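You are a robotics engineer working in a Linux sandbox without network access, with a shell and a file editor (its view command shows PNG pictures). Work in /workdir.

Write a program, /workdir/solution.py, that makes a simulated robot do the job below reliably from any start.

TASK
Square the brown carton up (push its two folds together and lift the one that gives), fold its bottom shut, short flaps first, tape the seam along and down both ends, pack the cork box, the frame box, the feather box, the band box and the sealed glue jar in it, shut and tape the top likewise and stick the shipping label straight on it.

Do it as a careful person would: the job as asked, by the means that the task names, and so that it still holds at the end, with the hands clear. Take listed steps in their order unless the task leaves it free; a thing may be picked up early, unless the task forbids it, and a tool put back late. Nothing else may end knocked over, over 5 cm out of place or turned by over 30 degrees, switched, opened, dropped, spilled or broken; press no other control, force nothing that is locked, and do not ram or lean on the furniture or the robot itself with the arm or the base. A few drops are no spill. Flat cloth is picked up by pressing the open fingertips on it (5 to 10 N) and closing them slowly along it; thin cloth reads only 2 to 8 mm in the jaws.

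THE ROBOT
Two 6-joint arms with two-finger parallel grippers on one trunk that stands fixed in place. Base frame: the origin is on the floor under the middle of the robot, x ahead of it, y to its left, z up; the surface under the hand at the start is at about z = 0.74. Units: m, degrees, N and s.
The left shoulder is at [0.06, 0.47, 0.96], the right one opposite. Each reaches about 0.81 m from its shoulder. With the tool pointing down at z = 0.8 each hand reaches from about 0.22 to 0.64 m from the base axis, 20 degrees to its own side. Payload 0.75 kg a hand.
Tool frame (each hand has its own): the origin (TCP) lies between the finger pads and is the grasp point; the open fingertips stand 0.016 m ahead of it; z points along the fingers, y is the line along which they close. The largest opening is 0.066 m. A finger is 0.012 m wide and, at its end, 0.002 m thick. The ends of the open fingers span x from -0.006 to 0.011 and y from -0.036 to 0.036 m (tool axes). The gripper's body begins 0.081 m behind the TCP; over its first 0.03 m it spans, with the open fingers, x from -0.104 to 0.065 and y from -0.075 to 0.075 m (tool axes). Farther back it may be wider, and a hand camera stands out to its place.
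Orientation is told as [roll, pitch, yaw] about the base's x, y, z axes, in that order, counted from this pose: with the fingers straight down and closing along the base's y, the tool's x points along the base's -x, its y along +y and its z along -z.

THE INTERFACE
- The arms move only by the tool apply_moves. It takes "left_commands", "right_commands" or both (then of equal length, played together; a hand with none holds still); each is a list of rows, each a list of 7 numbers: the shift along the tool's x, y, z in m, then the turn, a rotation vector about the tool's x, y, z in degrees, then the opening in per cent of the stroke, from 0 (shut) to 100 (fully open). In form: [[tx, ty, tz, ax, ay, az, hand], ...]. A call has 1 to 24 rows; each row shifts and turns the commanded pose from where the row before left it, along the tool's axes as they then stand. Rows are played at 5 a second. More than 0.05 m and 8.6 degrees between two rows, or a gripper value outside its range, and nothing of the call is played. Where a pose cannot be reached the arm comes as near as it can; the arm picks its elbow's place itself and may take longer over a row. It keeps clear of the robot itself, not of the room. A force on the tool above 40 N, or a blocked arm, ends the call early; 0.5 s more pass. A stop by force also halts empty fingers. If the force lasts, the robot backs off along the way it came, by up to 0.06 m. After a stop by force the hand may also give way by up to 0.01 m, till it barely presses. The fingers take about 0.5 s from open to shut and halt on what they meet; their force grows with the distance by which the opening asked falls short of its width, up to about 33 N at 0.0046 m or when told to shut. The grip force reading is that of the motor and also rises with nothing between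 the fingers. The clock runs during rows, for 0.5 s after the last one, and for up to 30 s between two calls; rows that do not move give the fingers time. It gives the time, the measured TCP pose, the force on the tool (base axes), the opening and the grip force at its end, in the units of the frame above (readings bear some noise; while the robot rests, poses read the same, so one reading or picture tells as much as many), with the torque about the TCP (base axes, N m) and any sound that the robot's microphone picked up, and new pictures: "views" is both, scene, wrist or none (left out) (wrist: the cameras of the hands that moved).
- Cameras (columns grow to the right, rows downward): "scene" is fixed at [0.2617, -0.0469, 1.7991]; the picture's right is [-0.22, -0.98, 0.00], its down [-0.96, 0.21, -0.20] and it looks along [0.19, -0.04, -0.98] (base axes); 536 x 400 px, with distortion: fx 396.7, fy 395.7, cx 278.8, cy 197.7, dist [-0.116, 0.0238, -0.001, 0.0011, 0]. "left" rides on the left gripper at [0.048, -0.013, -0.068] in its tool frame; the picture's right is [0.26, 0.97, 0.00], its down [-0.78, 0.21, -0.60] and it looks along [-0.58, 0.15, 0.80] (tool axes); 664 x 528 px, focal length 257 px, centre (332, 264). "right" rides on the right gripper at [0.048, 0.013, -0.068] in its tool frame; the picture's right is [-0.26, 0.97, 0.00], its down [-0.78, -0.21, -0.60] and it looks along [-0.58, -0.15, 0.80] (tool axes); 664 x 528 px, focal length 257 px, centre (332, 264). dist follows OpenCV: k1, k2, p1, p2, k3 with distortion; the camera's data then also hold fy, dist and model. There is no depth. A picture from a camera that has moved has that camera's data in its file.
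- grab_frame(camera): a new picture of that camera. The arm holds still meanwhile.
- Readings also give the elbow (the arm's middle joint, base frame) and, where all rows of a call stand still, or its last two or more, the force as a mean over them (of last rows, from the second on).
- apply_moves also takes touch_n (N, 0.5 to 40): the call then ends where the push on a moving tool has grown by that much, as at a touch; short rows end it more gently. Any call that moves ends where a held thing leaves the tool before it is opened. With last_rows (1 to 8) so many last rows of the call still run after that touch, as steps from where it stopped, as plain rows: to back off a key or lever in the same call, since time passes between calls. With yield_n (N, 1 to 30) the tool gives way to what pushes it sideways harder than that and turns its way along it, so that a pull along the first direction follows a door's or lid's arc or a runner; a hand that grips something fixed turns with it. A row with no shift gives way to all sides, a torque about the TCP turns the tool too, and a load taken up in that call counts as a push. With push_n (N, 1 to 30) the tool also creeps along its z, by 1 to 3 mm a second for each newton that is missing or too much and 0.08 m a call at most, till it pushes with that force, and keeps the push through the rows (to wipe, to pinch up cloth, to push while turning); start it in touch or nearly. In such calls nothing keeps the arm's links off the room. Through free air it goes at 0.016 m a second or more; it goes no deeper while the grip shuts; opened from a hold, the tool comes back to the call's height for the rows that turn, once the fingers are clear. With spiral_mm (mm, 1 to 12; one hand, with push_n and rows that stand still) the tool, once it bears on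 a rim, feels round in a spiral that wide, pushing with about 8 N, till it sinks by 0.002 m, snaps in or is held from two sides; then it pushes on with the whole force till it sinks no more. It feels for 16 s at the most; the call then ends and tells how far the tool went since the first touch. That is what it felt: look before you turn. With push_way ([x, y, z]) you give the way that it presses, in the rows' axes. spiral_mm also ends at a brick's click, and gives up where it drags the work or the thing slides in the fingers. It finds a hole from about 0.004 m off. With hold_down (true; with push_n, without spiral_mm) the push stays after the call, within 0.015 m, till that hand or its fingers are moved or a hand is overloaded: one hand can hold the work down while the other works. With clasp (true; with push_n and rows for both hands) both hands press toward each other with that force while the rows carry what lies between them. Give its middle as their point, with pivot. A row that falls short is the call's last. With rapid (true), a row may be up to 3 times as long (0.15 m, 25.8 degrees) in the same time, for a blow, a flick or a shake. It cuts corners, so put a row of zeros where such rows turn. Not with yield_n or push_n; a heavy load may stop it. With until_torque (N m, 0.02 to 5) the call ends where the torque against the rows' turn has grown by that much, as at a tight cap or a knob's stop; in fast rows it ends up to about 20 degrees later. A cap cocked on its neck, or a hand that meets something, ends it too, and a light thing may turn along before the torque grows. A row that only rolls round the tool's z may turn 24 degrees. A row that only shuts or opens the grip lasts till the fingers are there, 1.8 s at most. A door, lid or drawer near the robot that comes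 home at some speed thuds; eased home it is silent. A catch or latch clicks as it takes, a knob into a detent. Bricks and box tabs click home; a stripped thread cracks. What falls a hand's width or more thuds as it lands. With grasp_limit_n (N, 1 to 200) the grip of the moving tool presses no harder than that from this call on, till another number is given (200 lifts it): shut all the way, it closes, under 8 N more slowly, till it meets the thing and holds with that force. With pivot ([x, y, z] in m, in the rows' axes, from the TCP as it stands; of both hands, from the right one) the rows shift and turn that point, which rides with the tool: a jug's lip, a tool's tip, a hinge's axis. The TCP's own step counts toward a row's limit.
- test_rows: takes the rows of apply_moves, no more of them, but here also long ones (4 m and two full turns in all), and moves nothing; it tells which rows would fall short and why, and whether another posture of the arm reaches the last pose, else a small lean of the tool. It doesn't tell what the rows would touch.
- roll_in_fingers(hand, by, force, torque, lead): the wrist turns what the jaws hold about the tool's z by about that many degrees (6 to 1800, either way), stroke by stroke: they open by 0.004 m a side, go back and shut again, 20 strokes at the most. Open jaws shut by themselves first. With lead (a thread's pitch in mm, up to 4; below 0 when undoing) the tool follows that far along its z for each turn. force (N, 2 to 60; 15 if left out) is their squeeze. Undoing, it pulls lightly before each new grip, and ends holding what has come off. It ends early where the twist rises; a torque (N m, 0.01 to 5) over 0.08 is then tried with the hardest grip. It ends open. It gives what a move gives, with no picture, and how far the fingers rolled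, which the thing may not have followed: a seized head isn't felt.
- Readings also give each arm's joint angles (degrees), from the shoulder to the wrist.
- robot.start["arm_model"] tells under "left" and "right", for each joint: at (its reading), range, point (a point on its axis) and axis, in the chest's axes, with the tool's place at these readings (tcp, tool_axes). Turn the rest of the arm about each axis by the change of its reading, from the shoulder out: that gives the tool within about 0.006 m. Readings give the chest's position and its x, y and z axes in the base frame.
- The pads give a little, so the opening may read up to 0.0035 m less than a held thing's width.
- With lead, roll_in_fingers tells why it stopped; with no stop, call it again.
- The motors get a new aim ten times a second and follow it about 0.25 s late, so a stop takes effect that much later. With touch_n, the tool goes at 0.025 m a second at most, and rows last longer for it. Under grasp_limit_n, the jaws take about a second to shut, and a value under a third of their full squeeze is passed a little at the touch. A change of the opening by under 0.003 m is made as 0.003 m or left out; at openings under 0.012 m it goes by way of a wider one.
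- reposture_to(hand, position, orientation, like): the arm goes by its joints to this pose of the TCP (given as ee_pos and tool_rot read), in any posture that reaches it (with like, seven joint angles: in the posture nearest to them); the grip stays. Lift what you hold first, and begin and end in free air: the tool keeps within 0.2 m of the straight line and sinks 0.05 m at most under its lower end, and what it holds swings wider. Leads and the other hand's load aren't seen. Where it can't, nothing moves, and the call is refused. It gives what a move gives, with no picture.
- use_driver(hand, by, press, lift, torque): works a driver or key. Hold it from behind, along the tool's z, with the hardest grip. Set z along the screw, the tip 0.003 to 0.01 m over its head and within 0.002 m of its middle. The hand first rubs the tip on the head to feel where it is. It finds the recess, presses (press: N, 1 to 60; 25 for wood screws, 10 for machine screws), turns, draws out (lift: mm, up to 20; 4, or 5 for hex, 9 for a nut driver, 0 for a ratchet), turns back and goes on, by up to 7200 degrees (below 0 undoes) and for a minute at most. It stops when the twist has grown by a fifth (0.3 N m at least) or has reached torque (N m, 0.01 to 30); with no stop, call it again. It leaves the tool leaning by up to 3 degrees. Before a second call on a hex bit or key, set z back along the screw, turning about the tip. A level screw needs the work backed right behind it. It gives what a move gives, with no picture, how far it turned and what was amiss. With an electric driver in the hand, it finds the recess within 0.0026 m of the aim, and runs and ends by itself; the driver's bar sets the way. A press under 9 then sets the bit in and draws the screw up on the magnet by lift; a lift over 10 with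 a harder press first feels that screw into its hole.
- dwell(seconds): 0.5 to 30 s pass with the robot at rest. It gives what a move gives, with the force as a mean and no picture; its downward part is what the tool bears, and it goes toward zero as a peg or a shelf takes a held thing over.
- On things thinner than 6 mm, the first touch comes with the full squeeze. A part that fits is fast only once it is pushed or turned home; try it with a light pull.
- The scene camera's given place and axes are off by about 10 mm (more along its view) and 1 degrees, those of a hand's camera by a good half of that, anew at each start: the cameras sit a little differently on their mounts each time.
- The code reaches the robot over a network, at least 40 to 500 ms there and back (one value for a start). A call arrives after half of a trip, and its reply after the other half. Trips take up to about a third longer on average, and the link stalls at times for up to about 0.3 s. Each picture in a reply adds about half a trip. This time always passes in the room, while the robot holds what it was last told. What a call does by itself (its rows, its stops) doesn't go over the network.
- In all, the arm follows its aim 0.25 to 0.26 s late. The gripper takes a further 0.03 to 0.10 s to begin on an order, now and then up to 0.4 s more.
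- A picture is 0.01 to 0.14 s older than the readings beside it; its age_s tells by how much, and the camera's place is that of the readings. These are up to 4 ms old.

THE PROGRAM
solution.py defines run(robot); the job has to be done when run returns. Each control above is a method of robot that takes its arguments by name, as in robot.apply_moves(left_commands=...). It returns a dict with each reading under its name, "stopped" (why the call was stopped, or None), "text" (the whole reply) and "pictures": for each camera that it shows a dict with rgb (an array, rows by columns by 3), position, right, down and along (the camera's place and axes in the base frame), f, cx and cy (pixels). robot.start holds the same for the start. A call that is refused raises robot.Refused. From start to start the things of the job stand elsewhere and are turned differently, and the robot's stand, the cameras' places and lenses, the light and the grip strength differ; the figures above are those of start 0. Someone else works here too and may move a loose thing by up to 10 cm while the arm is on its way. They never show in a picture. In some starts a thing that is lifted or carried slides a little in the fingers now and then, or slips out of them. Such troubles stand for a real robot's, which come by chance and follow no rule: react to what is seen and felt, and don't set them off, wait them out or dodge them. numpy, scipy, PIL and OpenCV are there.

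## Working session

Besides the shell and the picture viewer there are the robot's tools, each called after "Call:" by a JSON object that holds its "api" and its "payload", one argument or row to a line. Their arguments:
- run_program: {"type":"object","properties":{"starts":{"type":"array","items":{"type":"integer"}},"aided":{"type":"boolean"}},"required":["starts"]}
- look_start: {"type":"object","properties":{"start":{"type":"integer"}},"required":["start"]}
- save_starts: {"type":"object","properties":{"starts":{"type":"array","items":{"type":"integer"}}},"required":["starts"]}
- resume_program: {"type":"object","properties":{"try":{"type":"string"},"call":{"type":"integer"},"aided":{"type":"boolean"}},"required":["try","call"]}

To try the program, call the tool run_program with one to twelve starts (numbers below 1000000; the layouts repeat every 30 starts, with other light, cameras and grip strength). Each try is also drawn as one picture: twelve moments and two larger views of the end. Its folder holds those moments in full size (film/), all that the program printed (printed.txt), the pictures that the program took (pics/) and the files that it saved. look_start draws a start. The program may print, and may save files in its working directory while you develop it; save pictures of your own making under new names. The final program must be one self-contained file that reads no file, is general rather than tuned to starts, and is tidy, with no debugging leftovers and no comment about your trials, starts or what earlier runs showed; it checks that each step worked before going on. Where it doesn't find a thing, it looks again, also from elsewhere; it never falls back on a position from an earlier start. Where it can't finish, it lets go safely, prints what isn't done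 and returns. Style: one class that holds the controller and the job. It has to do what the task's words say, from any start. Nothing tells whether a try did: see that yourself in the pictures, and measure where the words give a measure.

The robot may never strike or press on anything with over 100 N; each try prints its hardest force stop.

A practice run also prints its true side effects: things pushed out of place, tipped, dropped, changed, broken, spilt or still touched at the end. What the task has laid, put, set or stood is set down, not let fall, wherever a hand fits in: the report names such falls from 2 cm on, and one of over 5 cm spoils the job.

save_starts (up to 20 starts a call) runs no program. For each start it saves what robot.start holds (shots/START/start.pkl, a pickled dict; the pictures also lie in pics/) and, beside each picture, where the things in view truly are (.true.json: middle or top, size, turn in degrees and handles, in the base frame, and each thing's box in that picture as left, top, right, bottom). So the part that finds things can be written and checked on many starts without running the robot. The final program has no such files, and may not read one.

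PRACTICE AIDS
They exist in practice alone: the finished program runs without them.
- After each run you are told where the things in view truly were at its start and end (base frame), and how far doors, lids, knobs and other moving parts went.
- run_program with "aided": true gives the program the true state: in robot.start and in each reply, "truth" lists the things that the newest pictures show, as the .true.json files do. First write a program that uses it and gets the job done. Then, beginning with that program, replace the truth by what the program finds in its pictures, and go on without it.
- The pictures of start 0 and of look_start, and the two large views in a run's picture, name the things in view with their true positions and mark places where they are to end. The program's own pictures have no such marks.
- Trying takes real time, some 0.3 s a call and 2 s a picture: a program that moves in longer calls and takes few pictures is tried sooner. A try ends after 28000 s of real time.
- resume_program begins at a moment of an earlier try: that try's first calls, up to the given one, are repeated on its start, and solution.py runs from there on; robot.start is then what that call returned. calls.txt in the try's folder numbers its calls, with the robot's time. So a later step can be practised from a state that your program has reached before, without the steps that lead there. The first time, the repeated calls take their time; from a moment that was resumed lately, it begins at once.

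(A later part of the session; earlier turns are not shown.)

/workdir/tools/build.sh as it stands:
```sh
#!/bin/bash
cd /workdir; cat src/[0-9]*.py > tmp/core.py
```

```bash
cd /workdir; cat tools/lib.py
```

```text
import json, pickle, re
import numpy as np
from scipy.spatial.transform import Rotation as Rot
from PIL import Image
np.set_printoptions(precision=4, suppress=True, linewidth=220)
R0=np.diag([-1.,1,-1])
RT=np.array([[0,0,1.],[0,1,0],[-1,0,0]])
Z=np.array([0,0,1.]); X=np.array([1.,0,0]); Y=np.array([0,1.,0])
L,R_='left','right'
def rpy(*r): return Rot.from_euler('xyz',np.ravel(r),degrees=True).as_matrix()@R0
def to_rpy(R): return Rot.from_matrix(R@R0).as_euler('xyz',degrees=True)
def unit(v):
    v=np.asarray(v,float); return v/np.linalg.norm(v)
def rot(axis,deg):
    a=unit(axis); t=np.radians(deg); K=np.array([[0,-a[2],a[1]],[a[2],0,-a[0]],[-a[1],a[0],0]])
    return np.eye(3)+np.sin(t)*K+(1-np.cos(t))*K@K
def rvec(R): return np.degrees(Rot.from_matrix(R).as_rotvec())
def hd(deg): return np.array([np.cos(np.radians(deg)),np.sin(np.radians(deg)),0])
def frame(z,y):
    z=unit(z); y=unit(y-z*(y@z)); return np.column_stack([np.cross(y,z),y,z])
def V(*a): return np.array(a,float)
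LIM=np.array([[-175,175],[-104,70],[2,178],[-175,175],[-105,126],[-175,175]],float)
UP,FO,TO,OFF=0.30585,0.3,0.1997,11.228
def shoulder(h): return V(0.06,0.47 if h==L else -0.47,0.96)
def fk(h,q,full=False):
    s=-1 if h==L else 1
    A=rot(Z,s*q[0]); e=shoulder(h)+A@rot(Y,q[1]+OFF)@Z*UP
    B=A@rot(Y,q[1]+q[2]-90); w=e+B@X*FO
    R=B@rot(X,s*q[3])@rot(Y,q[4])@rot(X,s*q[5])@RT
    p=w+R[:,2]*TO
    return (p,R,e,w) if full else (p,R)
def ik_all(h,p,R):
    s=-1 if h==L else 1
    d=p-R[:,2]*TO-shoulder(h); r=np.hypot(d[0],d[1]); D=np.linalg.norm(d)
    c=(UP**2+FO**2-D*D)/(2*UP*FO)
    if abs(c)>=1: return []
    psi=np.degrees(np.arctan2(d[1],d[0]))
    a=np.degrees(np.arctan2(r,d[2])-np.arccos((UP**2+D*D-FO**2)/(2*UP*D)))
    q2=a-OFF; q3=180-np.degrees(np.arccos(c))+OFF
    M=(rot(Z,psi)@rot(Y,q2+q3-90)).T@R@RT.T
    out=[]
    for k in (1,-1):
        q5=k*np.degrees(np.arccos(np.clip(M[0,0],-1,1)))
        q4=np.degrees(np.arctan2(k*M[1,0],-k*M[2,0])); q6=np.degrees(np.arctan2(k*M[0,1],k*M[0,2]))
        out.append(V(s*psi,q2,q3,s*q4,q5,s*q6))
    return out
def margin(q): return min((q-LIM[:,0]).min(),(LIM[:,1]-q).min())
def ik(h,p,R,near):
    c=[]
    for q in ik_all(h,p,R):
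        for i in (3,5): q[i]+=360*np.round((near[i]-q[i])/360)
        c.append(q)
    return min(c,key=lambda q:np.abs(q-near).sum()) if c else None
def line(a,b,v=0.04,w=8,n=None):
    rv=rvec(a[1].T@b[1]); an=np.linalg.norm(rv)
    n=n or max(1,int(np.ceil(max(np.linalg.norm(b[0]-a[0])/v,an/w))))
    return [(a[0]+(b[0]-a[0])*i/n,a[1]@Rot.from_rotvec(np.radians(rv)*i/n).as_matrix()) for i in range(1,n+1)]
OFFS={0:{L:V(0.03,-0.12,0.11,0.8,-1.84,-3.85),R_:V(-0.79,-0.02,-0.75,1.28,0.96,-1.07)},
 7:{L:V(0.16,-0.16,0.06,-0.17,1.08,1.14),R_:V(0.13,-0.47,0.1,-0.7,1.33,1.65)},
 10:{L:V(0.78,0.33,0.07,-2.01,-1.52,-1.77),R_:V(0.34,0.52,-0.07,-1.44,-0.54,1.57)}}
DB=V(0.15,1.0,0.42,0.2,0.3,0.25)
def sag(h,q):
    p,R,e,w=fk(h,q,True); r=np.hypot(*((w+p)/2-shoulder(h))[:2])
    return V(-0.2,-0.1+2.7*(r-.4),0.25,0.55,0.1,-0.2)
def dband(h,q,m=0):
    p,R,e,w=fk(h,q,True); r=np.hypot(*((w+p)/2-shoulder(h))[:2])
    return V(.1,.9+1.8*(r-.4)+.05*m,.35,.3,.35,.15)
DRY=False; KJ=V(3.3,4.6,6,1.1,3,.35)
class B:
    def __init__(s,robot,start=0,state=None):
        s.r=robot; s.last=robot.start; s.T={}; s.n=0; s.verbose=True; s.off=OFFS[start]; s.shift={0:V(.0047,-.0027,.002),7:V(-.0032,-.0012,.001),10:V(.0019,.0008,-.004)}[start]; s.log={}; s.hist=[]
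        s.raw={h:s.rawpose(h) for h in (L,R_)}
        s.qc={h:s.q(h) for h in (L,R_)}; s.dir={h:np.zeros(6) for h in (L,R_)}
        s.cmd={h:s.pose(h) for h in (L,R_)}
        s.grip={h:100. for h in (L,R_)}; s.force={h:np.zeros(3) for h in (L,R_)}; s.f0=dict(s.force); s.fat={h:V(0,0,0.016) for h in (L,R_)}; s.load={}; s.bias={h:np.zeros(6) for h in (L,R_)}
        if state: s.__dict__.update(pickle.loads(state))
        s.take(robot.start)
    def sync(s):
        for h in (L,R_):
            s.take(s.r.reposture_to(hand=h,position=list(map(float,s.raw[h][0])),orientation=list(map(float,to_rpy(s.raw[h][1]))),like=s.last[h+'_joint angles'])); s.mark()
    def save(s): pickle.dump((s.log,s.hist),open('log.pkl','wb'))
    def mark(s):
        s.n+=1; s.log[s.n]=pickle.dumps({k:v for k,v in s.__dict__.items() if k not in('r','last','log','hist')})
    def take(s,r):
        if 'time_s' in r: s.last=r
        for t in r.get('truth') or []:
            t['t']=s.last['time_s']
            for k in ('centre','top','pivot','handles'):
                if k in t: t[k]=(np.array(t[k])+s.shift).round(4).tolist()
            s.T[t['name'].replace('brown carton ','')]=t
    def rawpose(s,h): return np.array(s.last[h+'_ee_pos'],float), rpy(s.last[h+'_tool_rot'])
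    def pose(s,h): return fk(h,s.q(h))
    def q(s,h): return np.delete(np.array(s.last[h+'_joint angles'],float),2)+s.off[h]
    def F(s,h): return np.array(s.last[h+'_ft_force'])
    def play(s,paths,tag='',**kw):
        n=max(len(p) for p in paths.values()); views=kw.pop('views',None)
        worst=(0,); fo={}; steps=[]; prev=dict(s.raw); qc=dict(s.qc); dr=dict(s.dir); gr=dict(s.grip)
        for k in range(n):
            st={}
            for h,P in paths.items():
                t=P[min(k,len(P)-1)]; q=ik(h,t[0],t[1],qc[h])
                if q is None or margin(q)<1.5: raise RuntimeError(f'unreachable {tag} {h} row {k} {t[0]} {q}')
                qp=qc[h]; qc[h]=q
                if len(t)>2: gr[h]=t[2]
                F=t[3] if len(t)>3 else s.f0[h]+(s.force[h]-s.f0[h])*(k+1)/n; W=np.r_[F,np.cross(t[1]@s.fat[h],F)]; fo[h]=F
                if h in s.load: m,at=s.load[h]; W=W+np.r_[m*Z,np.cross(t[1]@at,m*Z)]
                dq=jac(h,q).T@W/KJ if W.any() else 0*KJ; dr[h]=np.clip(dr[h]+(q-qp+dq-s.__dict__.setdefault('dq',{}).get(h,0))/0.15,-1,1); s.dq[h]=dq
                st[h]=fk(h,q-s.off[h]+dband(h,q,3*(h in s.load))*dr[h]-sag(h,q)+dq+s.bias[h])
            if DRY:
                A,C=spheres(L,qc[L],gr[L]),np.vstack([spheres(R_,qc[R_],gr[R_])]+([gun_spheres(s,*fk(R_,qc[R_]))] if R_ in s.load else [])); w=[(round((np.linalg.norm(A[:,None,:3]-C[None,:,:3],axis=2)-A[:,None,3]-C[None,:,3]).min()-0.012,3),'hands')]
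                w+=[clear(h,qc[h],gr[h],things(s))+(h,) for h in paths]; worst=min([worst]+w)
            m=max(len(line(prev[h],st[h],0.049,8.5)) for h in st)
            for j in range(m):
                steps.append({h:(line(prev[h],st[h],n=m)[j],paths[h][min(k,len(paths[h])-1)][:2],qc[h],dr[h],gr[h]) for h in st})
            prev.update(st)
        if worst[0]<0: print('ERR clearance',s.n+1,worst)
        i=0; s.f0.update(fo); s.force.update(fo)
        while i<len(steps):
            args={h+'_commands':[] for h in paths}
            for st in steps[i:i+24]:
                for h,(t,c,q,d,g) in st.items():
                    p0,Ra=s.raw[h]; args[h+'_commands'].append([*map(float,Ra.T@(t[0]-p0)),*map(float,rvec(Ra.T@t[1])),float(g)])
                    s.raw[h],s.cmd[h],s.qc[h],s.dir[h],s.grip[h]=t,c,q,d,g
            if views and i+24>=len(steps): args['views']=views
            s.take(s.r.apply_moves(**args,**kw)); s.mark()
            s.hist.append((s.n,tag,{k:v for k,v in s.last.items() if k!='pictures'},dict(s.cmd)))
            x=[l for l in s.last['text'].split('\n') if not l.startswith(('time_s','left_','right_','chest','left joints allow','right joints allow'))]
            if x: print('NOTE',s.n,[l[:250] for l in x])
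            if 'out of reach' in s.last['text']: raise RuntimeError('short')
            if 'held thing' in (s.last['stopped'] or ''):
                i+=int(re.search(r'row (\d+)',s.last['text']).group(1))-1; s.raw.update({h:s.rawpose(h) for h in s.raw}); s.n-=1; s.mark(); continue
            if s.last['stopped']: break
            i+=24
        for h in paths: s.show(h,tag)
        if s.last['stopped']: raise RuntimeError('STOP '+s.last['stopped'])
        return s.last
    def show(s,h,tag=''):
        if not s.verbose: return
        pm,Rm=s.pose(h); p,R=s.cmd[h]; f=lambda v,n=0:','.join(f'{x:.{n}f}' for x in v)
        print(f"#{s.n} {tag} {h[0]} p {f(pm*1e3)} e {f((pm-p)*1e3)} r {f(rvec(Rm@R.T),1)} F {f(s.F(h))} g {s.last[h+'_grip_width']*1e3:.1f} q {f(s.q(h))}")
    def go(s,h,p=None,R=None,g=None,v=0.03,w=7,tag='',n=None,**kw):
        if g is not None: s.grip[h]=g
        t=(s.cmd[h][0] if p is None else np.array(p,float), s.cmd[h][1] if R is None else R)
        return s.play({h:ease(s.cmd[h],line(s.cmd[h],t,v,w,n))},tag,**kw)
    def by(s,h,d,**kw): return s.go(h,s.cmd[h][0]+np.array(d,float),**kw)
    def jpath(s,h,p,R,flip=None):
        q0=s.qc[h]
        c=[q for q in ik_all(h,np.array(p,float),R) if margin(q)>1.5 and (flip is None or (q[4]<0)==flip)]
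        if not c: raise RuntimeError(f'no ik {h} {p} {ik_all(h,np.array(p,float),R)}')
        q1=min(c,key=lambda q:np.abs(q-q0).sum())
        for n in range(1,200):
            P=[fk(h,q0+(q1-q0)*i/n) for i in range(n+1)]
            if np.abs(q1-q0).max()/n<12 and all(np.linalg.norm(a[0]-b[0])<0.04 and np.linalg.norm(rvec(a[1].T@b[1]))<8 for a,b in zip(P,P[1:])): return ease(P[0],P[1:])
    def jgo(s,h,p,R,g=None,flip=False,tag='',**kw):
        if g is not None: s.grip[h]=g
        if flip is not None and (s.qc[h][4]<0)!=flip:
            q=ik_all(h,p,R)[int(flip)]; s.raw[h]=pr,Rr=fk(h,q-s.off[h]); s.qc[h]=q; s.cmd[h]=(p,R)
            s.take(s.r.reposture_to(hand=h,position=list(map(float,pr)),orientation=list(map(float,to_rpy(Rr))),like=list(map(float,np.insert(q-s.off[h],2,0))))); s.mark()
        return s.play({h:s.jpath(h,p,R,flip)},tag,**kw)
    def hold(s,h,g=None,n=3,**kw):
        if g is not None: s.grip[h]=g
        return s.play({h:[s.cmd[h]]*n},**kw)
    def pic(s,cam):
        r=s.r.grab_frame(camera=cam); s.take(r); s.mark()
        return r
    def joints(s):
        T={k:t for k,t in s.T.items() if t['t']==s.last['time_s']}
        f=lambda v:','.join('%.0f'%(x*1e3) for x in v)
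        print('   J',' '.join(''.join(w[0] for w in k.split())+'=%.0f'%t['now'] for k,t in sorted(T.items()) if abs(t.get('now',0))>0.6), *[f"{k[:5]} {f(t.get('centre',t.get('top')))} y{t['yaw']:.0f} t{t.get('tilt','')}" for k,t in T.items() if k in(globals().get('WATCH') or ('inside',))])
def ease(a,P):
    """split the last step so that the hand slows down"""
    a=P[-2] if len(P)>1 else a; b=P[-1]
    if np.linalg.norm(b[0]-a[0])<0.008 and np.linalg.norm(rvec(a[1].T@b[1]))<2: return P
    m=line(a,b,n=20); return P[:-1]+[m[11],m[17],b]
def run(robot):
    b=B(robot,globals().get('START',0),globals().get('STATE'))
    try: main(b)
    except Exception as e:
        import traceback; print('ERR',repr(e)[:300],[f.lineno for f in traceback.extract_tb(e.__traceback__)])
    b.save(); print(' '*2500)
MP={L:V(0.0479,-0.0124,-0.0686),R_:V(0.0477,0.012,-0.0676)}
def _m(r,d,a):
    U,_,Vt=np.linalg.svd(np.column_stack([r,d,a])); return U@Vt
MR={L:_m([0.256,0.967,0],[-0.776,0.206,-0.597],[-0.577,0.153,0.802]),R_:_m([-0.256,0.967,0],[-0.776,-0.206,-0.597],[-0.577,-0.153,0.802])}
def view_pose(h,cam,tg,q0,pix=(0,-0.35),zmin=0.83):
    """best reachable tool pose with camera at cam and target at normalized pixel pix"""
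    best=None; a=unit(V(*tg)-V(*cam)); r=unit(MR[h]@V(pix[0],pix[1],1))
    Rb=Rot.align_vectors([a],[r])[0].as_matrix()
    for k in range(0,360,15):
        R=rot(a,k)@Rb; p=V(*cam)-R@MP[h]
        pts=[p+R@V(*v) for v in [(0,.036,.016),(0,-.036,.016),(-.115,0,-.09),(.065,0,-.07),(0,.075,-.08),(0,-.075,-.08),(0,0,-.23)]]
        if min(x[2] for x in pts)<zmin: continue
        for q in ik_all(h,p,R):
            if margin(q)>6 and abs(q[4])>15:
                c=np.abs(q-q0).sum()
                if best is None or c<best[0]: best=(c,p,R)
    return best and best[1:]
def tip(p,R,y=0.0,x=0.004): return V(*p)-R@V(x,y,0.016),R
def down(d,deg): return unit(d)*np.cos(np.radians(deg))-Z*np.sin(np.radians(deg))
def chain(a,way,v=0.01,w=4):
    P=[]
    for t in way: P+=line(a,t,v,w); a=t
    return P
def flat(b):
    t=b.T['inside']; u=hd(t['yaw']); c=V(*t['top'])+0.045*np.cross(Z,u); c[2]=0.74+b.shift[2]
    return c,u,np.cross(Z,u)
def look(b,n=1): 
    v=b.verbose; b.verbose=False; b.play({h:[b.cmd[h]]*n for h in b.cmd},views='both'); b.verbose=v; print('look',b.n); b.joints()
def jac(h,q):
    p,R=fk(h,q); J=np.zeros((6,6))
    for j in range(6):
        p1,R1=fk(h,q+0.01*np.eye(6)[j]); J[:,j]=np.r_[p1-p,np.radians(rvec(R1@R.T))]/np.radians(0.01)
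    return J
GC=V(-0.1405,0.0495,0); GH=V(-0.2295,0.0315,0)
def gun_true(b,near):
    """true pose (roller centre, axes a b c) of the gun from the truth, nearest to the axes 'near'"""
    t=b.T['red tape gun']; c=V(*t['centre']); d=unit(V(*t['handles'][0])-c)
    R1=Rot.align_vectors([d],[near@unit(GH-GC)])[0].as_matrix()@near
    def cost(k):
        G=rot(d,k)@R1
        return (np.degrees(np.arccos(G[2,2]))-t['tilt'])**2+0.002*k*k
    G=rot(d,min(np.arange(-60,60,.5),key=cost))@R1
    return c-G@GC,G
def gun_axes(t,lam):
    a=-Z*np.cos(np.radians(lam))-t*np.sin(np.radians(lam)); c=np.cross(Z,t)
    return np.column_stack([a,np.cross(c,a),c])
def gtool(b,P,G): return V(*P)+G@b.gp,G@b.gR
def gshow(b,tag=''):
    p,R=b.pose(R_); G=R@b.gR.T; P=p-G@b.gp; Gc=b.cmd[R_][1]@b.gR.T; Pc=b.cmd[R_][0]-Gc@b.gp
    Pt,Gt=gun_true(b,G); f=lambda v:','.join('%.0f'%x for x in v)
    print(b.n,tag,'cmd',f(Pc*1e3),'meas-cmd',f((P-Pc)*1e3),'true-meas',f((Pt-P)*1e3),'slip',f(rvec(G.T@Gt)),'dq',f(b.q(R_)-b.qc[R_]),'F',f(b.F(R_)),'M',b.last['right_moment'],'g %.1f'%(b.last['right_grip_width']*1e3),'' if b.T['red tape gun']['t']==b.last['time_s'] else 'OLD')
def gun_pick(b,a0=-0.186,el=50,dz=-0.009):
    t=b.T['red tape gun']; G=rot(Z,t['yaw']); P=V(*t['centre'])-G@GC
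    b.gp=V(a0,0.033,dz); b.gR=frame(down(X,el),-Y); b.gun0=(P,G)
    p,R=gtool(b,P,G)
    b.jgo(R_,p+0.09*Z,R,g=70,flip=None); b.go(R_,p+0.02*Z,v=0.015); trim(b,R_); b.go(R_,p,v=0.005); b.hold(R_,0,4)
    b.load[R_]=(3,b.gR.T@(V(-0.12,0.05,0)-b.gp)); b.by(R_,0.05*Z,v=0.01); b.by(R_,0.2*Z,views='scene'); gshow(b); b.fat[R_]=b.gR.T@-b.gp
def gun_put(b):
    p,R=gtool(b,*b.gun0); b.jgo(R_,p+0.2*Z,R,flip=None); b.go(R_,p+0.02*Z); trim(b,R_); b.go(R_,p,v=0.005); del b.load[R_]; b.hold(R_,n=2); b.hold(R_,70,2); b.by(R_,0.1*Z); b.fat[R_]=V(0,0,0.016); b.bias[R_]*=0; del b.gp
def reach(h,p,R,near=None,m=6):
    c=[q for q in ik_all(h,p,R) if margin(q)>m and q[2]>30 and q[4]>8]
    return c[0] if c else None
def grasp_R(h,p,yaw,q0):
    best=None
    for t in range(-45,46,5):
        for k in (0,180):
            R=rot(hd(yaw+90),t)@rpy(0,0,yaw+k); q=reach(h,p,R); q2=reach(h,p+0.08*Z,R)
            if q is None or q2 is None: continue
            c=abs(t)+0.05*abs(q[5])+0.5*max(0,70-q[2])
            if best is None or c<best[0]: best=(c,R)
    return best[1]
def move_good(b,h,name,to,dyaw=0):
    p0=None
    for i in range(3):
        t=b.T[name]; p=V(*t['centre']); p[2]=0.74+b.shift[2]+0.021
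        if p0 is not None and np.linalg.norm(p-p0)<0.003: break
        R=grasp_R(h,p,t['yaw'],b.q(h)); b.jgo(h,p+0.06*Z,R,g=100,views='wrist'); p0=p
    b.go(h,p,v=0.015); b.hold(h,0,2,grasp_limit_n=12); b.by(h,0.08*Z)
    b.go(h,V(*to,p[2]+0.08),rot(Z,dyaw)@R); b.by(h,-0.08*Z,v=0.015); b.hold(h,100,2,grasp_limit_n=200); b.by(h,0.08*Z)
def tippos(b,h,y=0,x=0.004):
    p,R=b.pose(h); return p+R@V(x,y,0.016)
def hand_spheres(g):
    o=0.033*g/100; S=[]
    for s in (1,-1):
        for d,r,xs in ((.012,.004,(.0,.009)),(.025,.007,(-.001,.011)),(.04,.01,(-.003,.015)),(.06,.013,(-.008,.02)),(.08,.013,(-.006,.01))):
            S+=[(x,s*(o+r),.016-d,r) for x in xs]
    S+=[(x,y,-.092,.016) for y in np.linspace(-.062,.062,7) for x in (-.01,.01)]
    S+=[(.055,0,-.082,.022),(-.05,0,-.13,.018)]+[(x,y,z,.02) for x,z in((-.1,-.115),(-.08,-.128),(-.105,-.135)) for y in (-.008,.008)]
    S+=[(-.008,0,z,.036) for z in (-.125,-.16,-.2)]
    return np.array(S)
def spheres(h,q,g):
    p,R,e,w=fk(h,q,True); S=hand_spheres(g)
    return np.vstack([np.c_[p+S[:,:3]@R.T,S[:,3]],np.c_[np.linspace(w,e,8),np.full(8,.04)]])
def sdist(S,box):
    c,R,half=box; d=np.abs((S[:,:3]-c)@R)-half
    return (np.linalg.norm(np.maximum(d,0),axis=1)+np.minimum(d.max(1),0)-S[:,3]).min()
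GOODS=['cork box','frame box','feather box','band box','sealed glue jar']
def things(b,skip=()):
    O={k:(V(*t['centre']),rot(Z,t['yaw']),V(*t['size'])/2) for k,t in b.T.items() if k in GOODS+['label feeder','shipping label','red tape gun'] and k not in skip and not (k=='red tape gun' and hasattr(b,'gp'))}
    O['base']=(V(0,0,0.8),np.eye(3),V(.187,.6,.035)); O['leaflet']=(V(.82,-.25,.87),np.eye(3),V(.1,.2,.14))
    return O
def clear(h,q,g,O,zt=0.742):
    S=spheres(h,q,g); d={k:sdist(S,o) for k,o in O.items()}; d['table']=(S[20:,2]-S[20:,3]).min()-zt
    k=min(d,key=d.get); return round(d[k],3),k
def chk(b,h,p,R,g,O=None):
    O=O or things(b)
    return [(q.round(),clear(h,q,g,O)) for q in ik_all(h,p,R) if margin(q)>2]
def ang(b):
    k=max([k for k in('left wall','right wall','back wall') if k in b.T],key=lambda k:b.T[k]['t']); a=b.T[k]['now']
    return 180-a if k=='back wall' else a

def carton(b):
    """box centre and axes (u length, n to the top, w front->back) from the truth"""
    t0=max(t['t'] for k,t in b.T.items() if 'flap' in k); a=np.radians(ang(b)); d=V(np.cos(a),0,np.sin(a)); o=V(np.sin(a),0,-np.cos(a))
    W={'front':-.075*d-.00175*Z,'back':.075*d+.00175*Z,'left':-.105*X-.00175*o,'right':.105*X+.00175*o}; A=[];P=[]
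    for k,t in b.T.items():
        if t['t']!=t0: continue
        w=k.split()
        if k=='brown carton': A.append(W['front']); P.append(t['centre'])
        elif w[-1]=='wall': A.append(W[w[0]]); P.append(t['centre'])
        elif w[-1]=='flap': A.append(W[w[0]]+Y*(.0505 if w[0] in('front','back') else .047)*(1 if w[1]=='top' else -1)); P.append(t['pivot'])
    A=np.array(A);P=np.array(P); R=Rot.align_vectors(P-P.mean(0),A-A.mean(0))[0].as_matrix()
    return P.mean(0)-R@A.mean(0),R[:,0],R[:,1],R[:,2]
def cshow(b,tag=''):
    C,u,n,w=carton(b); f=lambda v:','.join('%.0f'%x for x in v)
    print(b.n,tag,'C',f(C*1e3),'yaw %.0f nz %.0f'%(np.degrees(np.arctan2(u[1],u[0])),np.degrees(np.arcsin(n[2]))),'sq %.0f'%ang(b),
      ' '.join(k[0]+k.split()[1][0]+'=%.0f'%t['now'] for k,t in sorted(b.T.items(),key=lambda x:x[0].split()[1:2]) if 'flap' in k and t['t']==b.last['time_s'] and abs(t['now'])>1),'FL',f(b.F(L)),'FR',f(b.F(R_)))
def clook(b,tag='',views='both'):
    b.play({h:[b.cmd[h]] for h in b.cmd},views=views); cshow(b,f'look {tag}')
def both(b,a,c,v=0.02,w=6,**kw):
    P={L:line(b.cmd[L],a,v,w),R_:line(b.cmd[R_],c,v,w)}; n=max(map(len,P.values()))
    return b.play({L:line(b.cmd[L],a,n=n),R_:line(b.cmd[R_],c,n=n)},**kw)
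def score(b,h,path,O=None,g=50):
    """worst margin of a path (about degrees), best of the two wrist branches"""
    best=(-99,False)
    for k in (0,1):
        m=99; prev=None
        for t in path:
            Q=ik_all(h,t[0],t[1])
            if not Q: return (-99,False)
            q=Q[k]; m=min(m,margin(q),(q[2]-25)*0.7,abs(q[4])*1.5-8)
            if prev is not None and np.abs(q-prev).max()>150: m=-50
            prev=q
            if O: m=min(m,clear(h,q,g,O)[0]*1000)
        best=max(best,(m-3*k-0.01*np.abs(ik_all(h,*path[0][:2])[k]-b.qc[h]).sum(),bool(k)))
    return best
def pick(b,h,fam,O=None,g=50):
    S={k:score(b,h,P,O,g) for k,P in fam.items()}; k=max(S,key=S.get); print('pick',h,k,'%.0f'%S[k][0],S[k][1]); return k,S[k][1]
def level(b):
    C,u,n,w=carton(b); u=unit(u*V(1,1,0)); n=Z*np.sign(n[2]); return C,u,n,np.cross(u,n)
def press(b,h,F,n=5,**kw):
    b.force[h]=V(*F); return b.hold(h,n=n,**kw)
def gun_spheres(b,p,R):
    G=R@b.gR.T; P=p-G@b.gp
    S=[(0,0,c,.0125) for c in (-.015,0,.015)]+[(-.107+.03*np.cos(a),.0595+.03*np.sin(a),0,.03) for a in np.arange(0,6.2,.78)]+[(a,.0315,0,.014) for a in np.arange(-.28,-.15,.02)]
    S=np.array(S); return np.c_[P+S[:,:3]@G.T,S[:,3]]
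def gun_fix(b):
    p,R=b.pose(R_); Pt,Gt=gun_true(b,R@b.gR.T); b.gp=Gt.T@(p-Pt); b.gR=Gt.T@R
def trim(b,h):
    b.bias[h]=b.bias[h]+b.qc[h]-b.q(h); b.hold(h,n=2)

def flap_pt(C,d,half,hz,a,r,off):
    e=Z*np.cos(np.radians(a))+d*np.sin(np.radians(a)); o=Z*np.sin(np.radians(a))-d*np.cos(np.radians(a))
    return C-half*d+hz*Z+r*e+off*o
def long_flaps(b,C,t):
    c=np.cross(Z,t)
    Rl=frame(down(-t,57),c); Rr=frame(down(-c,52),-Z)
    al=lambda a,r,s,y: tip(flap_pt(C,c,.0767,.0505,a,r,.002)+s*t,Rl,y=y)
    k,f=pick(b,L,{k:[tip(C+.08*Z+x*c,frame(down(-t,57),k*c)) for x in (-.07,0)] for k in (1,-1)}); Rl=frame(down(-t,57),k*c); yl=-0.033*k
    k,fr=pick(b,R_,{k:[tip(C+.08*Z+x*c,frame(down(-c,52),k*Z)) for x in (.12,.04)] for k in (1,-1)}); Rr=frame(down(-c,52),k*Z)
    ar=lambda a,r: tip(flap_pt(C,-c,.0767,.0505,a,r,.002)-0.0*t,Rr,y=0.033*k)
    b.jgo(L,*al(0,.11,0,0),g=60,flip=f); b.jgo(R_,*ar(-25,.062),g=100,flip=fr); b.go(L,*al(0,.03,0,0),v=0.015); b.hold(L,0,2); b.go(R_,*ar(-15,.062))
    for a0 in (-10,15,40,65):
        b.play({R_:[ar(a,np.interp(a,(30,90),(0.062,.052))) for a in np.arange(a0+5,a0+26,5)]}); cshow(b,a0+25)
    press(b,R_,-10*Z-3*c); clook(b)
    b.hold(L,40,2); b.go(L,*al(0,.05,.055,0),v=.015); b.go(L,*al(-5,.062,.055,yl),g=100,v=.01)
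    for a0 in (-10,15,40,65):
        b.play({L:[al(a,np.interp(a,(40,90),(0.062,.044)),.055,yl) for a in np.arange(a0+5,a0+26,5)]}); cshow(b,a0+25)
    press(b,L,-18*Z); clook(b)
    press(b,R_,0*Z); b.by(R_,0.04*Z+0.04*c); b.by(R_,0.05*Z+0.08*c); clook(b)
def tape(b,C,t,l0=-45,l1=72):
    T=C+0.0523*Z; c=np.cross(Z,t); E=0.1085; r=0.0125
    at=lambda s,z,lam,y=0: gtool(b,T+s*t+z*Z+y*c,gun_axes(t,lam))
    def same():
        if np.linalg.norm(carton(b)[0]-C)>0.012 and not DRY: raise RuntimeError('carton moved')
    k,f=pick(b,R_,{0:[at(-.13,-.04,l0),at(-.1,0,-10),at(-.1,0,10),at(.1,0,10),at(.12,-.06,l1)]})
    b.jgo(R_,*at(-E-0.03,0.04,0,0.1),flip=f); b.go(R_,*at(-E-0.025,-0.035,l0)); trim(b,R_); clook(b,views='scene'); gshow(b)
    b.go(R_,*at(-E-r,-0.035,l0),v=0.003); gshow(b)
    for F in (4,7,10,12): press(b,R_,F*t); gshow(b,F)
    cshow(b); b.go(R_,*at(-E-r,-0.002,l0),v=0.003); gshow(b); b.force[R_]=0*t; b.go(R_,*at(-E-r,0.004,l0),n=4); gshow(b); b.go(R_,*at(-E-r,0.025,0),v=0.005); b.go(R_,*at(-0.097,0.022,6),v=0.005); b.go(R_,*at(-0.097,r,6),v=0.003); gshow(b)
    press(b,R_,-16*Z); gshow(b); b.go(R_,*at(-0.04,r,6),v=0.005); gshow(b); clook(b); same()
    press(b,L,0*Z); b.by(L,0.03*Z+0.03*t); b.by(L,-0.2*c); Rl=frame(down(rot(Z,35)@c,45),np.cross(Z,rot(Z,35)@c))
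    b.go(R_,*at(0.08,r,10),v=0.006); gshow(b); cshow(b)
    p=T-0.066*c-0.0*t; b.jgo(L,*tip(p+0.03*Z+0.1*Y,Rl),g=0); b.go(L,*tip(p+0.02*Z,Rl)); b.go(L,*tip(p,Rl),v=0.005); press(b,L,-20*Z); clook(b); same()
    b.force[R_]=-9*Z; b.go(R_,*at(0.101,r,10),v=0.003); gshow(b); press(b,R_,0*Z); b.go(R_,*at(E+r+.012,r+.005,l1),w=5); b.go(R_,*at(E+r+.008,-0.007,l1),v=0.004); trim(b,R_); b.go(R_,*at(E+r,-0.008,l1),v=0.003); gshow(b)
    for F in (4,7,10): press(b,R_,-F*t); gshow(b,F)
    for z in (-0.03,-0.058): b.go(R_,*at(E+r,z,l1),v=0.003); gshow(b); cshow(b)
    press(b,R_,-3*t)
    for l in (55,45,40,35,30):
        b.go(R_,*at(E+r,-0.058,l),w=3); gshow(b,l)
        if 'snap' in b.last['text']: break
    b.force[R_]=0*Z; b.by(R_,0.03*t); b.by(R_,0.08*Z); press(b,L,0*Z); b.by(L,0.04*Z-0.08*c); clook(b)
def clasp_pose(C,Rc,h,e,k,d=0.02,gap=0):
    u,n,w=Rc.T; s=1 if h==L else -1
    R=frame(-s*u*np.cos(np.radians(e))+n*np.sin(np.radians(e)),k*s*w)
    return tip(C+s*u*(0.1085+gap+0.005*abs(np.sin(np.radians(e))))+d*n,R)
def flip_path(C,th,Cf,thf,C1,th1,sg,e0=45,e1=40):
    ax=lambda th,r:(lambda u,n:np.column_stack([u,n,np.cross(u,n)]))(hd(th),rot(hd(th),r)@-Z)
    K=[(*C,th,0,e0),(*(C+0.03*Z),th,0,e0-5),(*(C+0.09*Z-.02*X),th-10,0,25),(*Cf,thf,0,5),(*Cf,thf,sg*180,-5),(*(C1+.08*Z),th1-5,sg*180,-20),(*(C1+.03*Z),th1,sg*180,-e1),(*C1,th1,sg*180,-e1)]; K=np.array(K); P=[K[0]]
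    for a,c in zip(K,K[1:]):
        n=int(np.ceil(max(np.linalg.norm(c[:3]-a[:3])/0.008,np.abs(c-a)[3:].max()/3.5))); P+=list(np.linspace(a,c,n+1)[1:])
    return [(p[:3],ax(p[3],p[4]),p[5]) for p in P]
```

```bash
cd /workdir; for e in 18 21 22 23 24 39 40 44 45 49 50; do echo "#### e$e"; cat exp/e$e.py; done
```

```text
#### e18
def main(b):
    b.verbose=False
    c,u,n=flat(b); H=c+0.105*u+0.0035*Z-0.09*n
    def at(a,r=0.15,back=0):
        d=u*np.cos(np.radians(a))+Z*np.sin(np.radians(a)); o=np.cross(n,d)
        return tip(H+r*d+(0.005+back)*o,frame(down(-u,max(35,72-a*0.8)),-n),x=0)
    p,R=at(4,0.165); print(chk(b,R_,p,R,0)[0]); b.jgo(R_,p+0.05*Z,R,g=0); b.go(R_,p,v=0.01)
    for a in (3,5,8,15,25,40,50,60,70,80,90,100,110,120):
        b.go(R_,*at(a,0.137),v=0.008)
        print(b.n,a,'FL',b.F(L).round(),'FR %.0f %.0f'%(b.F(R_)@u,b.F(R_)[2]),end=''); b.joints()
        if a==15 and ang(b)<5 and b.last['truth']: look(b); return
        if a in(60,90,110,120):
            b.go(R_,*at(a-20,0.137,0.03),v=0.01); look(b)
#### e21
def main(b):
    b.verbose=False
    C,u,n,w=carton(b)
    b.by(R_,0.08*Z+0.05*u); b.jgo(R_,V(0.33,-0.3,1.08),rpy(0,0,30))
    b.by(L,0.02*Z-0.02*X); b.by(L,V(-0.02,0.05,0.08)); b.by(L,V(0,0.08,0.1)); b.jgo(L,V(0.3,0.25,1.05),rpy(0,0,-60)); clook(b)
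    C,u,n,w=carton(b); M=np.column_stack([u,n,w])
    G=C+0.0767*w-0.11*n; R=frame(rot(Z,35)@n,-Z)
    b.jgo(R_,G-0.05*R[:,2]+0.12*Z,R,g=50); b.go(R_,G-0.05*R[:,2]); b.go(R_,G,v=0.01); b.hold(R_,0,2); clook(b)
    at=lambda C1,M1:(C1+M1@M.T@(G-C),M1@M.T@R)
    b.go(R_,*at(V(0.45,-0.15,C[2]+0.01),M),v=0.01); clook(b)
    M1=np.column_stack([-X,-Z,-Y])
    b.go(R_,*at(V(0.42,-0.12,0.92),M1),v=0.01,w=4); clook(b)
    b.go(R_,*at(V(0.42,-0.12,0.866),M1),v=0.01,w=4); clook(b)
    b.hold(R_,60,2); b.by(R_,0.08*Z); clook(b)
#### e22
def main(b):
    b.verbose=False
    C,u,n,w=level(b); a=ang(b); G=C+0.075*(u*np.cos(np.radians(a))+w*np.sin(np.radians(a)))+0.11*Z; R=frame(down(X,70),-w); 
    b.jgo(R_,G+0.05*Z,R,g=60); b.go(R_,G,v=0.015); b.hold(R_,0,2); b.by(R_,0.015*Z)
    Q=rot(Z,85); b.go(R_,V(0.39,-0.09,C[2]+0.015)+Q@(G-C),Q@rot(w,-20)@R if 0 else Q@R,w=4); b.by(R_,-0.017*Z); b.hold(R_,60,2); b.by(R_,V(0,-0.03,0.06)); b.jgo(R_,V(0.3,-0.35,1.08),rpy(0,0,60)); clook(b,views='scene')
    def at(a,dz=0,e=(35,70)):
        d=u*np.cos(np.radians(a))+w*np.sin(np.radians(a)); o=0.075*d+0.00175*w-0.08*u; m=V(C[0],C[1],0.742+0.238+dz)
        return (m+o,frame(down(u,e[0]),w)),(m-o,frame(down(-u,e[1]),-w))
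    def sweep(A):
        P=[at(a) for a in A]; b.play({L:[p[0] for p in P],R_:[p[1] for p in P]}); b.joints()
    for top in (120,140,155):
        C,u,n,w=level(b); a=ang(b)
        if DRY: u,w,C=Q@u,Q@w,V(0.39,-0.09,0)
        if a>87: break
        l,r=at(a,0.05); b.jgo(R_,*r,g=60); b.jgo(L,*l,g=60); both(b,*at(a),v=0.015); b.grip={L:0,R_:0}; clook(b)
        sweep(np.arange(a,top+1,4)); clook(b,views='scene'); sweep(np.arange(top,88,-4)); b.grip={L:80,R_:80}; clook(b,views='scene'); both(b,*at(90,0.05)); clook(b,views='scene')
        for i in range(2): b.hold(R_,n=24); b.joints()
#### e23
def main(b):
    b.verbose=False
    C,u,n,w=level(b); D={L:u,R_:-u}
    def at(h,a,r=0.055,el=None):
        d=D[h]; H=C-0.1067*d+0.047*Z; e=Z*np.cos(np.radians(a))+d*np.sin(np.radians(a)); o=Z*np.sin(np.radians(a))-d*np.cos(np.radians(a))
        return tip(H+r*e+0.005*o,frame(down(d,el or max(45,a-70)),np.cross(Z,d)))
    for h in D: b.by(h,-0.09*D[h],g=0); b.jgo(h,*at(h,-25))
    for top in (30,60,90,110,125):
        b.play({h:[at(h,a) for a in np.arange(-20,top+1,5)] for h in D}); clook(b,top,views='scene')
        b.play({h:[at(h,a) for a in np.arange(top,-21,-10)] for h in D}); cshow(b)
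        b.hold(R_,n=24); cshow(b)
    clook(b)
#### e24
def main(b):
    b.verbose=False
    C,u,n,w=level(b); D={L:u,R_:-u}
    for h in (R_,L):
        C,u,n,w=level(b); d=D[h]; H=C-0.1067*d+0.047*Z; R=frame(down(w,80),-u)
        P=[tip(H+0.022*d+0.005*w+z*Z,rot(np.cross(d,Z),a)@R) for z,a in ((0.07,20),(0.0,5),(-0.03,0))]
        b.by(h,0.05*Z); b.jgo(h,*P[0],g=100); b.go(h,*P[1],v=0.008); b.go(h,*P[2],v=0.008); clook(b)
        for g in (70,50,35,25):
            b.go(h,P[2][0]-0.022*d+d*(0.033*g/100-0.003),g=g,n=3); cshow(b,'g%d %.1f'%(g,b.last[h+'_grip_width']*1e3))
        clook(b); b.hold(h,60,2); b.go(h,*P[1]); b.go(h,*P[0]); b.by(h,-0.1*d); clook(b)
#### e39
def main(b):
    b.verbose=False
    b.jgo(L,V(0.3,0.25,1.05),rpy(0,0,-60))
    C,u,n,w=level(b); G=C+0.0767*w+0.11*Z; R=frame(down(-u,65),-w)
    b.jgo(R_,G+0.05*Z,R,g=60); b.go(R_,G,v=0.015); b.hold(R_,0,2); b.by(R_,0.015*Z)
    Q=rot(Z,-210-np.degrees(np.arctan2(u[1],u[0]))); C1=V(0.39,-0.08,C[2]); b.go(R_,C1+0.015*Z+Q@(G-C),Q@R,w=4); b.by(R_,-0.017*Z); b.hold(R_,60,2); b.by(R_,0.05*Z); b.by(R_,-0.1*Y); clook(b,views='scene')
    C,u,n,w=level(b)
    if DRY: C,u=C1,hd(150)
    long_flaps(b,C,u)
    b.jgo(R_,V(0.35,-0.55,1.05),rpy(0,0,0)); clook(b); gun_pick(b)
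#### e40
def main(b):
    b.verbose=False
    C,u,n,w=level(b); tape(b,C,u,-15)
    b.by(R_,0.2*w); b.jgo(L,V(.3,.3,1.05),rpy(0,0,-40)); gun_put(b); T=C+0.0523*Z
    for s in (1,-1):
        b.jgo(R_,V(0.35,-0.4,1.05),rpy(0,0,0)); b.jgo(R_,*view_pose(R_,T+0.24*s*u+0.08*w+0.12*Z,T+0.09*s*u,b.q(R_),zmin=0.95,pix=(0,-0.55)),g=100,flip=None); clook(b)
#### e44
def main(b):
    b.verbose=False
    C,u,n,w=level(b); H=(L,R_); m=np.cross(Z,u); S={L:1,R_:-1}
    def at(h,C,Q,gap=0): return tip(C+Q@(S[h]*(0.1085+gap)*u+0.038*m+0.025*Z),Q@frame(-S[h]*u,S[h]*unit(Z*.3-m)*k))
    k=1
    if at(L,C,np.eye(3))[1][2,0]>0: k=-1
    I=np.eye(3)
    def sq(F): b.force[L]=-F*u; b.force[R_]=F*u; b.play({h:[b.cmd[h]]*5 for h in H})
    both(b,*[(b.cmd[h][0]+S[h]*.012*u,b.cmd[h][1]) for h in H]); b.grip={L:80,R_:80}; b.by(L,.03*u+.2*Z); b.jgo(L,b.cmd[L][0],frame(down(-u,30),b.cmd[L][1][:,1])); b.jgo(L,b.cmd[L][0],at(L,C,I)[1],flip=True); b.go(L,*at(L,C,I,.02)); both(b,*[at(h,C,I,.012) for h in H]); both(b,*[at(h,C,I) for h in H],v=.003); sq(18); clook(b)
    C=V(.42,-.13,C[2]); Q=rot(Z,-22); b.force={h:Q@b.force[h] for h in H}; both(b,*[at(h,C,Q) for h in H],v=.006,w=2); u=Q@u; m=Q@m; w=Q@w; ax=np.cross(m,Z); P=[]
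    for a in np.r_[0,0,0,np.arange(0,91,3),90,90,90]:
        Q=rot(ax,a); low=max(-(Q@(x*m+z*Z))[2] for x in (-.0785,.0785) for z in (-.126,.0523)); P.append((V(C[0],C[1],.742+low+min(.015,.005*len(P),.005*(36-len(P))))+V(.04,0,0)*a/90,Q))
    for i in range(0,len(P),10): b.play({h:[at(h,c,Q) for c,Q in P[i:i+10]] for h in H},views='scene'); cshow(b)
    sq(0); both(b,*[at(h,*P[-1],.02) for h in H],v=.006); both(b,*[(b.cmd[h][0]+.13*Z,b.cmd[h][1]) for h in H]); clook(b)
    b.jgo(L,V(0.3,0.25,1.05),rpy(0,0,-60)); b.jgo(R_,V(0.33,-0.35,1.08),rpy(0,0,30))
    C,u,n,w=carton(b)
    if DRY: C,Q=P[-1]; n=Q@n; w=Q@w
    M=np.column_stack([u,n,w]); G=C+0.0767*Z+0.11*n; R=frame(rot(Z,0)@-n,-Z)
    b.jgo(R_,G-0.04*R[:,2]+0.1*Z,R,g=50); b.go(R_,G-0.04*R[:,2]); b.go(R_,G,v=0.01); b.hold(R_,0,2); clook(b)
    at=lambda C1,M1:(C1+M1@M.T@(G-C),M1@M.T@R)
    b.go(R_,*at(C+0.02*Z,M),v=0.01); cshow(b)
    b.go(R_,*at(V(0.42,-0.15,0.87),np.column_stack([u,Z,np.cross(u,Z)])),v=0.01,w=4); cshow(b)
    M1=np.column_stack([hd(140),Z,np.cross(hd(140),Z)])
    b.go(R_,*at(V(0.38,-0.15,0.85),M1),v=0.01,w=4); clook(b)
    b.go(R_,*at(V(0.38,-0.15,0.794),M1),v=0.01,w=4); cshow(b)
    b.hold(R_,60,2); b.by(R_,0.08*Z); clook(b)
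#### e45
def main(b):
    b.verbose=False
    b.jgo(L,V(0.3,0.25,1.05),rpy(0,0,-60)); b.jgo(R_,V(0.33,-0.35,1.08),rpy(0,0,30))
    C,u,n,w=carton(b)
    M=np.column_stack([u,n,w]); G=C+0.0767*Z+0.11*n; R=frame(rot(Z,0)@-n,-Z)
    b.jgo(R_,G-0.04*R[:,2]+0.1*Z,R,g=50); b.go(R_,G-0.04*R[:,2]); b.go(R_,G,v=0.01); b.hold(R_,0,2); clook(b)
    at=lambda C1,M1:(C1+M1@M.T@(G-C),M1@M.T@R)
    b.go(R_,*at(C+0.06*Z,M),v=0.01); cshow(b)
    b.go(R_,*at(V(0.42,-0.15,0.89),np.column_stack([u,Z,np.cross(u,Z)])),v=0.01,w=4); cshow(b)
    M1=np.column_stack([hd(95),Z,np.cross(hd(95),Z)])
    b.go(R_,*at(V(0.38,-0.13,0.85),M1),v=0.01,w=4); clook(b)
    b.go(R_,*at(V(0.38,-0.13,0.794),M1),v=0.01,w=4); cshow(b)
    b.hold(R_,60,2); b.by(R_,0.08*Z); clook(b)
#### e49
def main(b):
    b.verbose=False
    C,u,n,w=level(b); t=b.T['shipping label']; print(t); c=V(*t['centre']); d=hd(t['yaw']+90); s=np.cross(Z,d)
    def sh(tag): t=b.T['shipping label']; print(b.n,tag,t['centre'],t['yaw'],t.get('tilt'),t['size'],'tcp',b.pose(L)[0],'g',b.last['left_grip_width'],b.F(L),'OLD'*(t['t']!=b.last['time_s']))
    b.jgo(R_,*view_pose(R_,V(.52,-.06,.98),c,b.q(R_),zmin=.94,pix=(0,-.55)),flip=None)
    k,f=pick(b,L,{k:[tip(c-.045*d+z*Z,frame(down(d,25),k*Z)) for z in (0,.1)] for k in (1,-1)}); R=frame(down(d,25),k*Z)
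    b.jgo(L,*tip(c-.075*d+.1*Z,R),g=50,flip=f); b.go(L,*tip(c-.075*d,R)); trim(b,L); look(b); b.go(L,*tip(c-.045*d,R),v=.005); sh('in'); b.hold(L,0,3); look(b); sh('shut')
    b.by(L,.01*Z-.03*d,v=.005); sh('pull'); b.by(L,.03*Z-.07*d,v=.008); look(b); sh('out'); b.by(L,.2*Z); look(b); sh('up')
#### e50
def main(b):
    b.verbose=False
    C,u,n,w=level(b); m=np.cross(Z,u); T=C+.0523*Z-0.028*m
    def sh(tag):
        t=b.T['shipping label']; d=V(*t['centre'])-T
        print(b.n,tag,'u,m,z',(V(d@u,d@m,d[2])*1e3).round(),t['yaw'],t.get('tilt'),t.get('foot_top_z'),'g',b.last['left_grip_width'],b.F(L),b.F(R_),'OLD'*(t['t']!=b.last['time_s']))
    k=np.sign(b.cmd[L][1][2,1]); R=frame(down(-u,25),k*Z)
    b.by(R_,V(0,-.1,.1)); b.jgo(R_,*view_pose(R_,T-.12*u+.12*m+.12*Z,T,b.q(R_),zmin=.96,pix=(0,-.55)),flip=None)
    b.go(L,*tip(T+.022*u+.1*Z,R)); trim(b,L); look(b); sh('over')
    for s,z in ((.022,.064),(.033,.045),(.041,.025),(.044,.012)):
        b.go(L,*tip(T+s*u+z*Z,R),v=.005); look(b); sh(z)
    Rr=frame(down(u,75),m)
    k,f=pick(b,R_,{k:[tip(T+z*Z,frame(down(u,75),k*m)) for z in (0,.05)] for k in (1,-1)}); Rr=frame(down(u,75),k*m)
    b.jgo(R_,*tip(T-.03*u+.05*Z,Rr),g=60,flip=f); b.go(R_,*tip(T-.03*u,Rr),v=.005); press(b,R_,-12*Z); look(b); sh('pressed')
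    b.hold(L,15,2); b.by(L,.03*u,v=.005); look(b); sh('out'); b.by(L,.1*u+.05*Z); look(b); sh('away')
    press(b,R_,0*Z); b.by(R_,.03*Z); look(b); sh('lifted'); b.go(R_,*tip(T+.04*u+.03*Z,Rr)); b.go(R_,*tip(T+.04*u,Rr),v=.005); press(b,R_,-12*Z); press(b,R_,0*Z); b.by(R_,.08*Z); look(b); sh('end'); cshow(b)
```

View /workdir/start0/pics/000_scene.png

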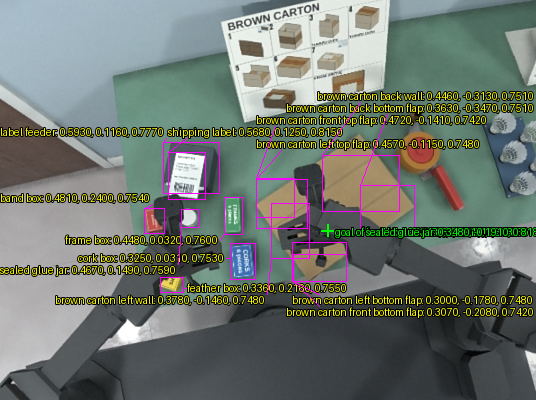

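```bash
cd /workdir; tools/build.sh; time python3 tools/dry.py 1 1
```

```text
0 10s c54 p24 (0.42,-0.18,-100) l:cor HIT lift_fold:1250 l -15 -58
1 0s c0 p1 (0.40,-0.19,-66) ERR RuntimeError('there is no place to open the carton') open_carton:1198 plan_squaring:1151
2 1s c0 p1 (0.44,-0.30,-80) ERR RuntimeError('there is no place to open the carton') open_carton:1198 plan_squaring:1151
3 2s c0 p1 (0.50,-0.27,-75) ERR RuntimeError('there is no place to open the carton') open_carton:1198 plan_squaring:1151
4 9s c52 p24 (0.49,-0.14,-90) l:cor
5 2s c38 p17 (0.48,-0.18,-100) 
6 2s c0 p1 (0.38,-0.33,-77) ERR RuntimeError('there is no place to open the carton') open_carton:1198 plan_squaring:1151
7 2s c36 p17 (0.49,-0.10,-85) 
8 10s c52 p24 (0.44,-0.22,-110) l:cor
9 15s c67 p31 (0.48,-0.14,-100) l:cor l:glu
10 10s c51 p24 (0.42,-0.20,-100) l:fea HIT lift_fold:1250 l -15 -58
11 0s c0 p1 (0.42,-0.14,-90) ERR RuntimeError('there is no place to open the carton') open_carton:1198 plan_squaring:1151
12 21s c17 p9 (0.51,-0.31,-96) l:cor ERR RuntimeError('there is no room to work on the table') open_carton:1199 make_room:1107
13 2s c37 p17 (0.42,-0.16,-100) HIT lift_fold:1250 l -15 -58
14 2s c38 p17 (0.45,-0.10,-95) HIT lift_fold:1250 l -12 -58
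15 16s c68 p31 (0.48,-0.18,-100) l:cor LEE pick:1004 r 1 [ 35.  69.  43.  54.  56. -91.] LEE pick:1005 r 1 [ 35.  69.  43.  54.  56. -91.] LEE pick:1011 r 2 [ 35.  68.  44.  53.  56. -90.] r:fra
16 10s c54 p24 (0.44,-0.18,-105) l:cor HIT lift_fold:1250 l -6 -58
17 2s c36 p17 (0.49,-0.14,-90) 
18 2s c37 p17 (0.42,-0.14,-105) HIT lift_fold:1250 l -14 -58
19 1s c26 p12 (0.48,-0.15,-91) 
20 2s c27 p12 (0.43,-0.14,-90) HIT lift_fold:1250 l -22 -58
21 9s c51 p24 (0.44,-0.22,-110) l:cor
22 9s c52 p24 (0.44,-0.22,-110) l:cor
23 17s c67 p31 (0.46,-0.20,-105) l:cor r:fra
24 3s c38 p17 (0.42,-0.18,-100) HIT lift_fold:1250 l -15 -58
25 2s c27 p12 (0.42,-0.14,-102) HIT lift_fold:1250 l -15 -58
26 9s c52 p24 (0.48,-0.18,-100) l:cor
27 23s c84 p38 (0.42,-0.20,-100) l:cor r:fra r:glu HIT lift_fold:1250 l -15 -58
28 2s c37 p17 (0.42,-0.14,-105) HIT lift_fold:1250 l -14 -58
29 16s c66 p31 (0.42,-0.20,-100) l:glu l:fra HIT lift_fold:1250 l -15 -58
real	1m48.511s
user	2m53.822s
sys	0m33.240s
```

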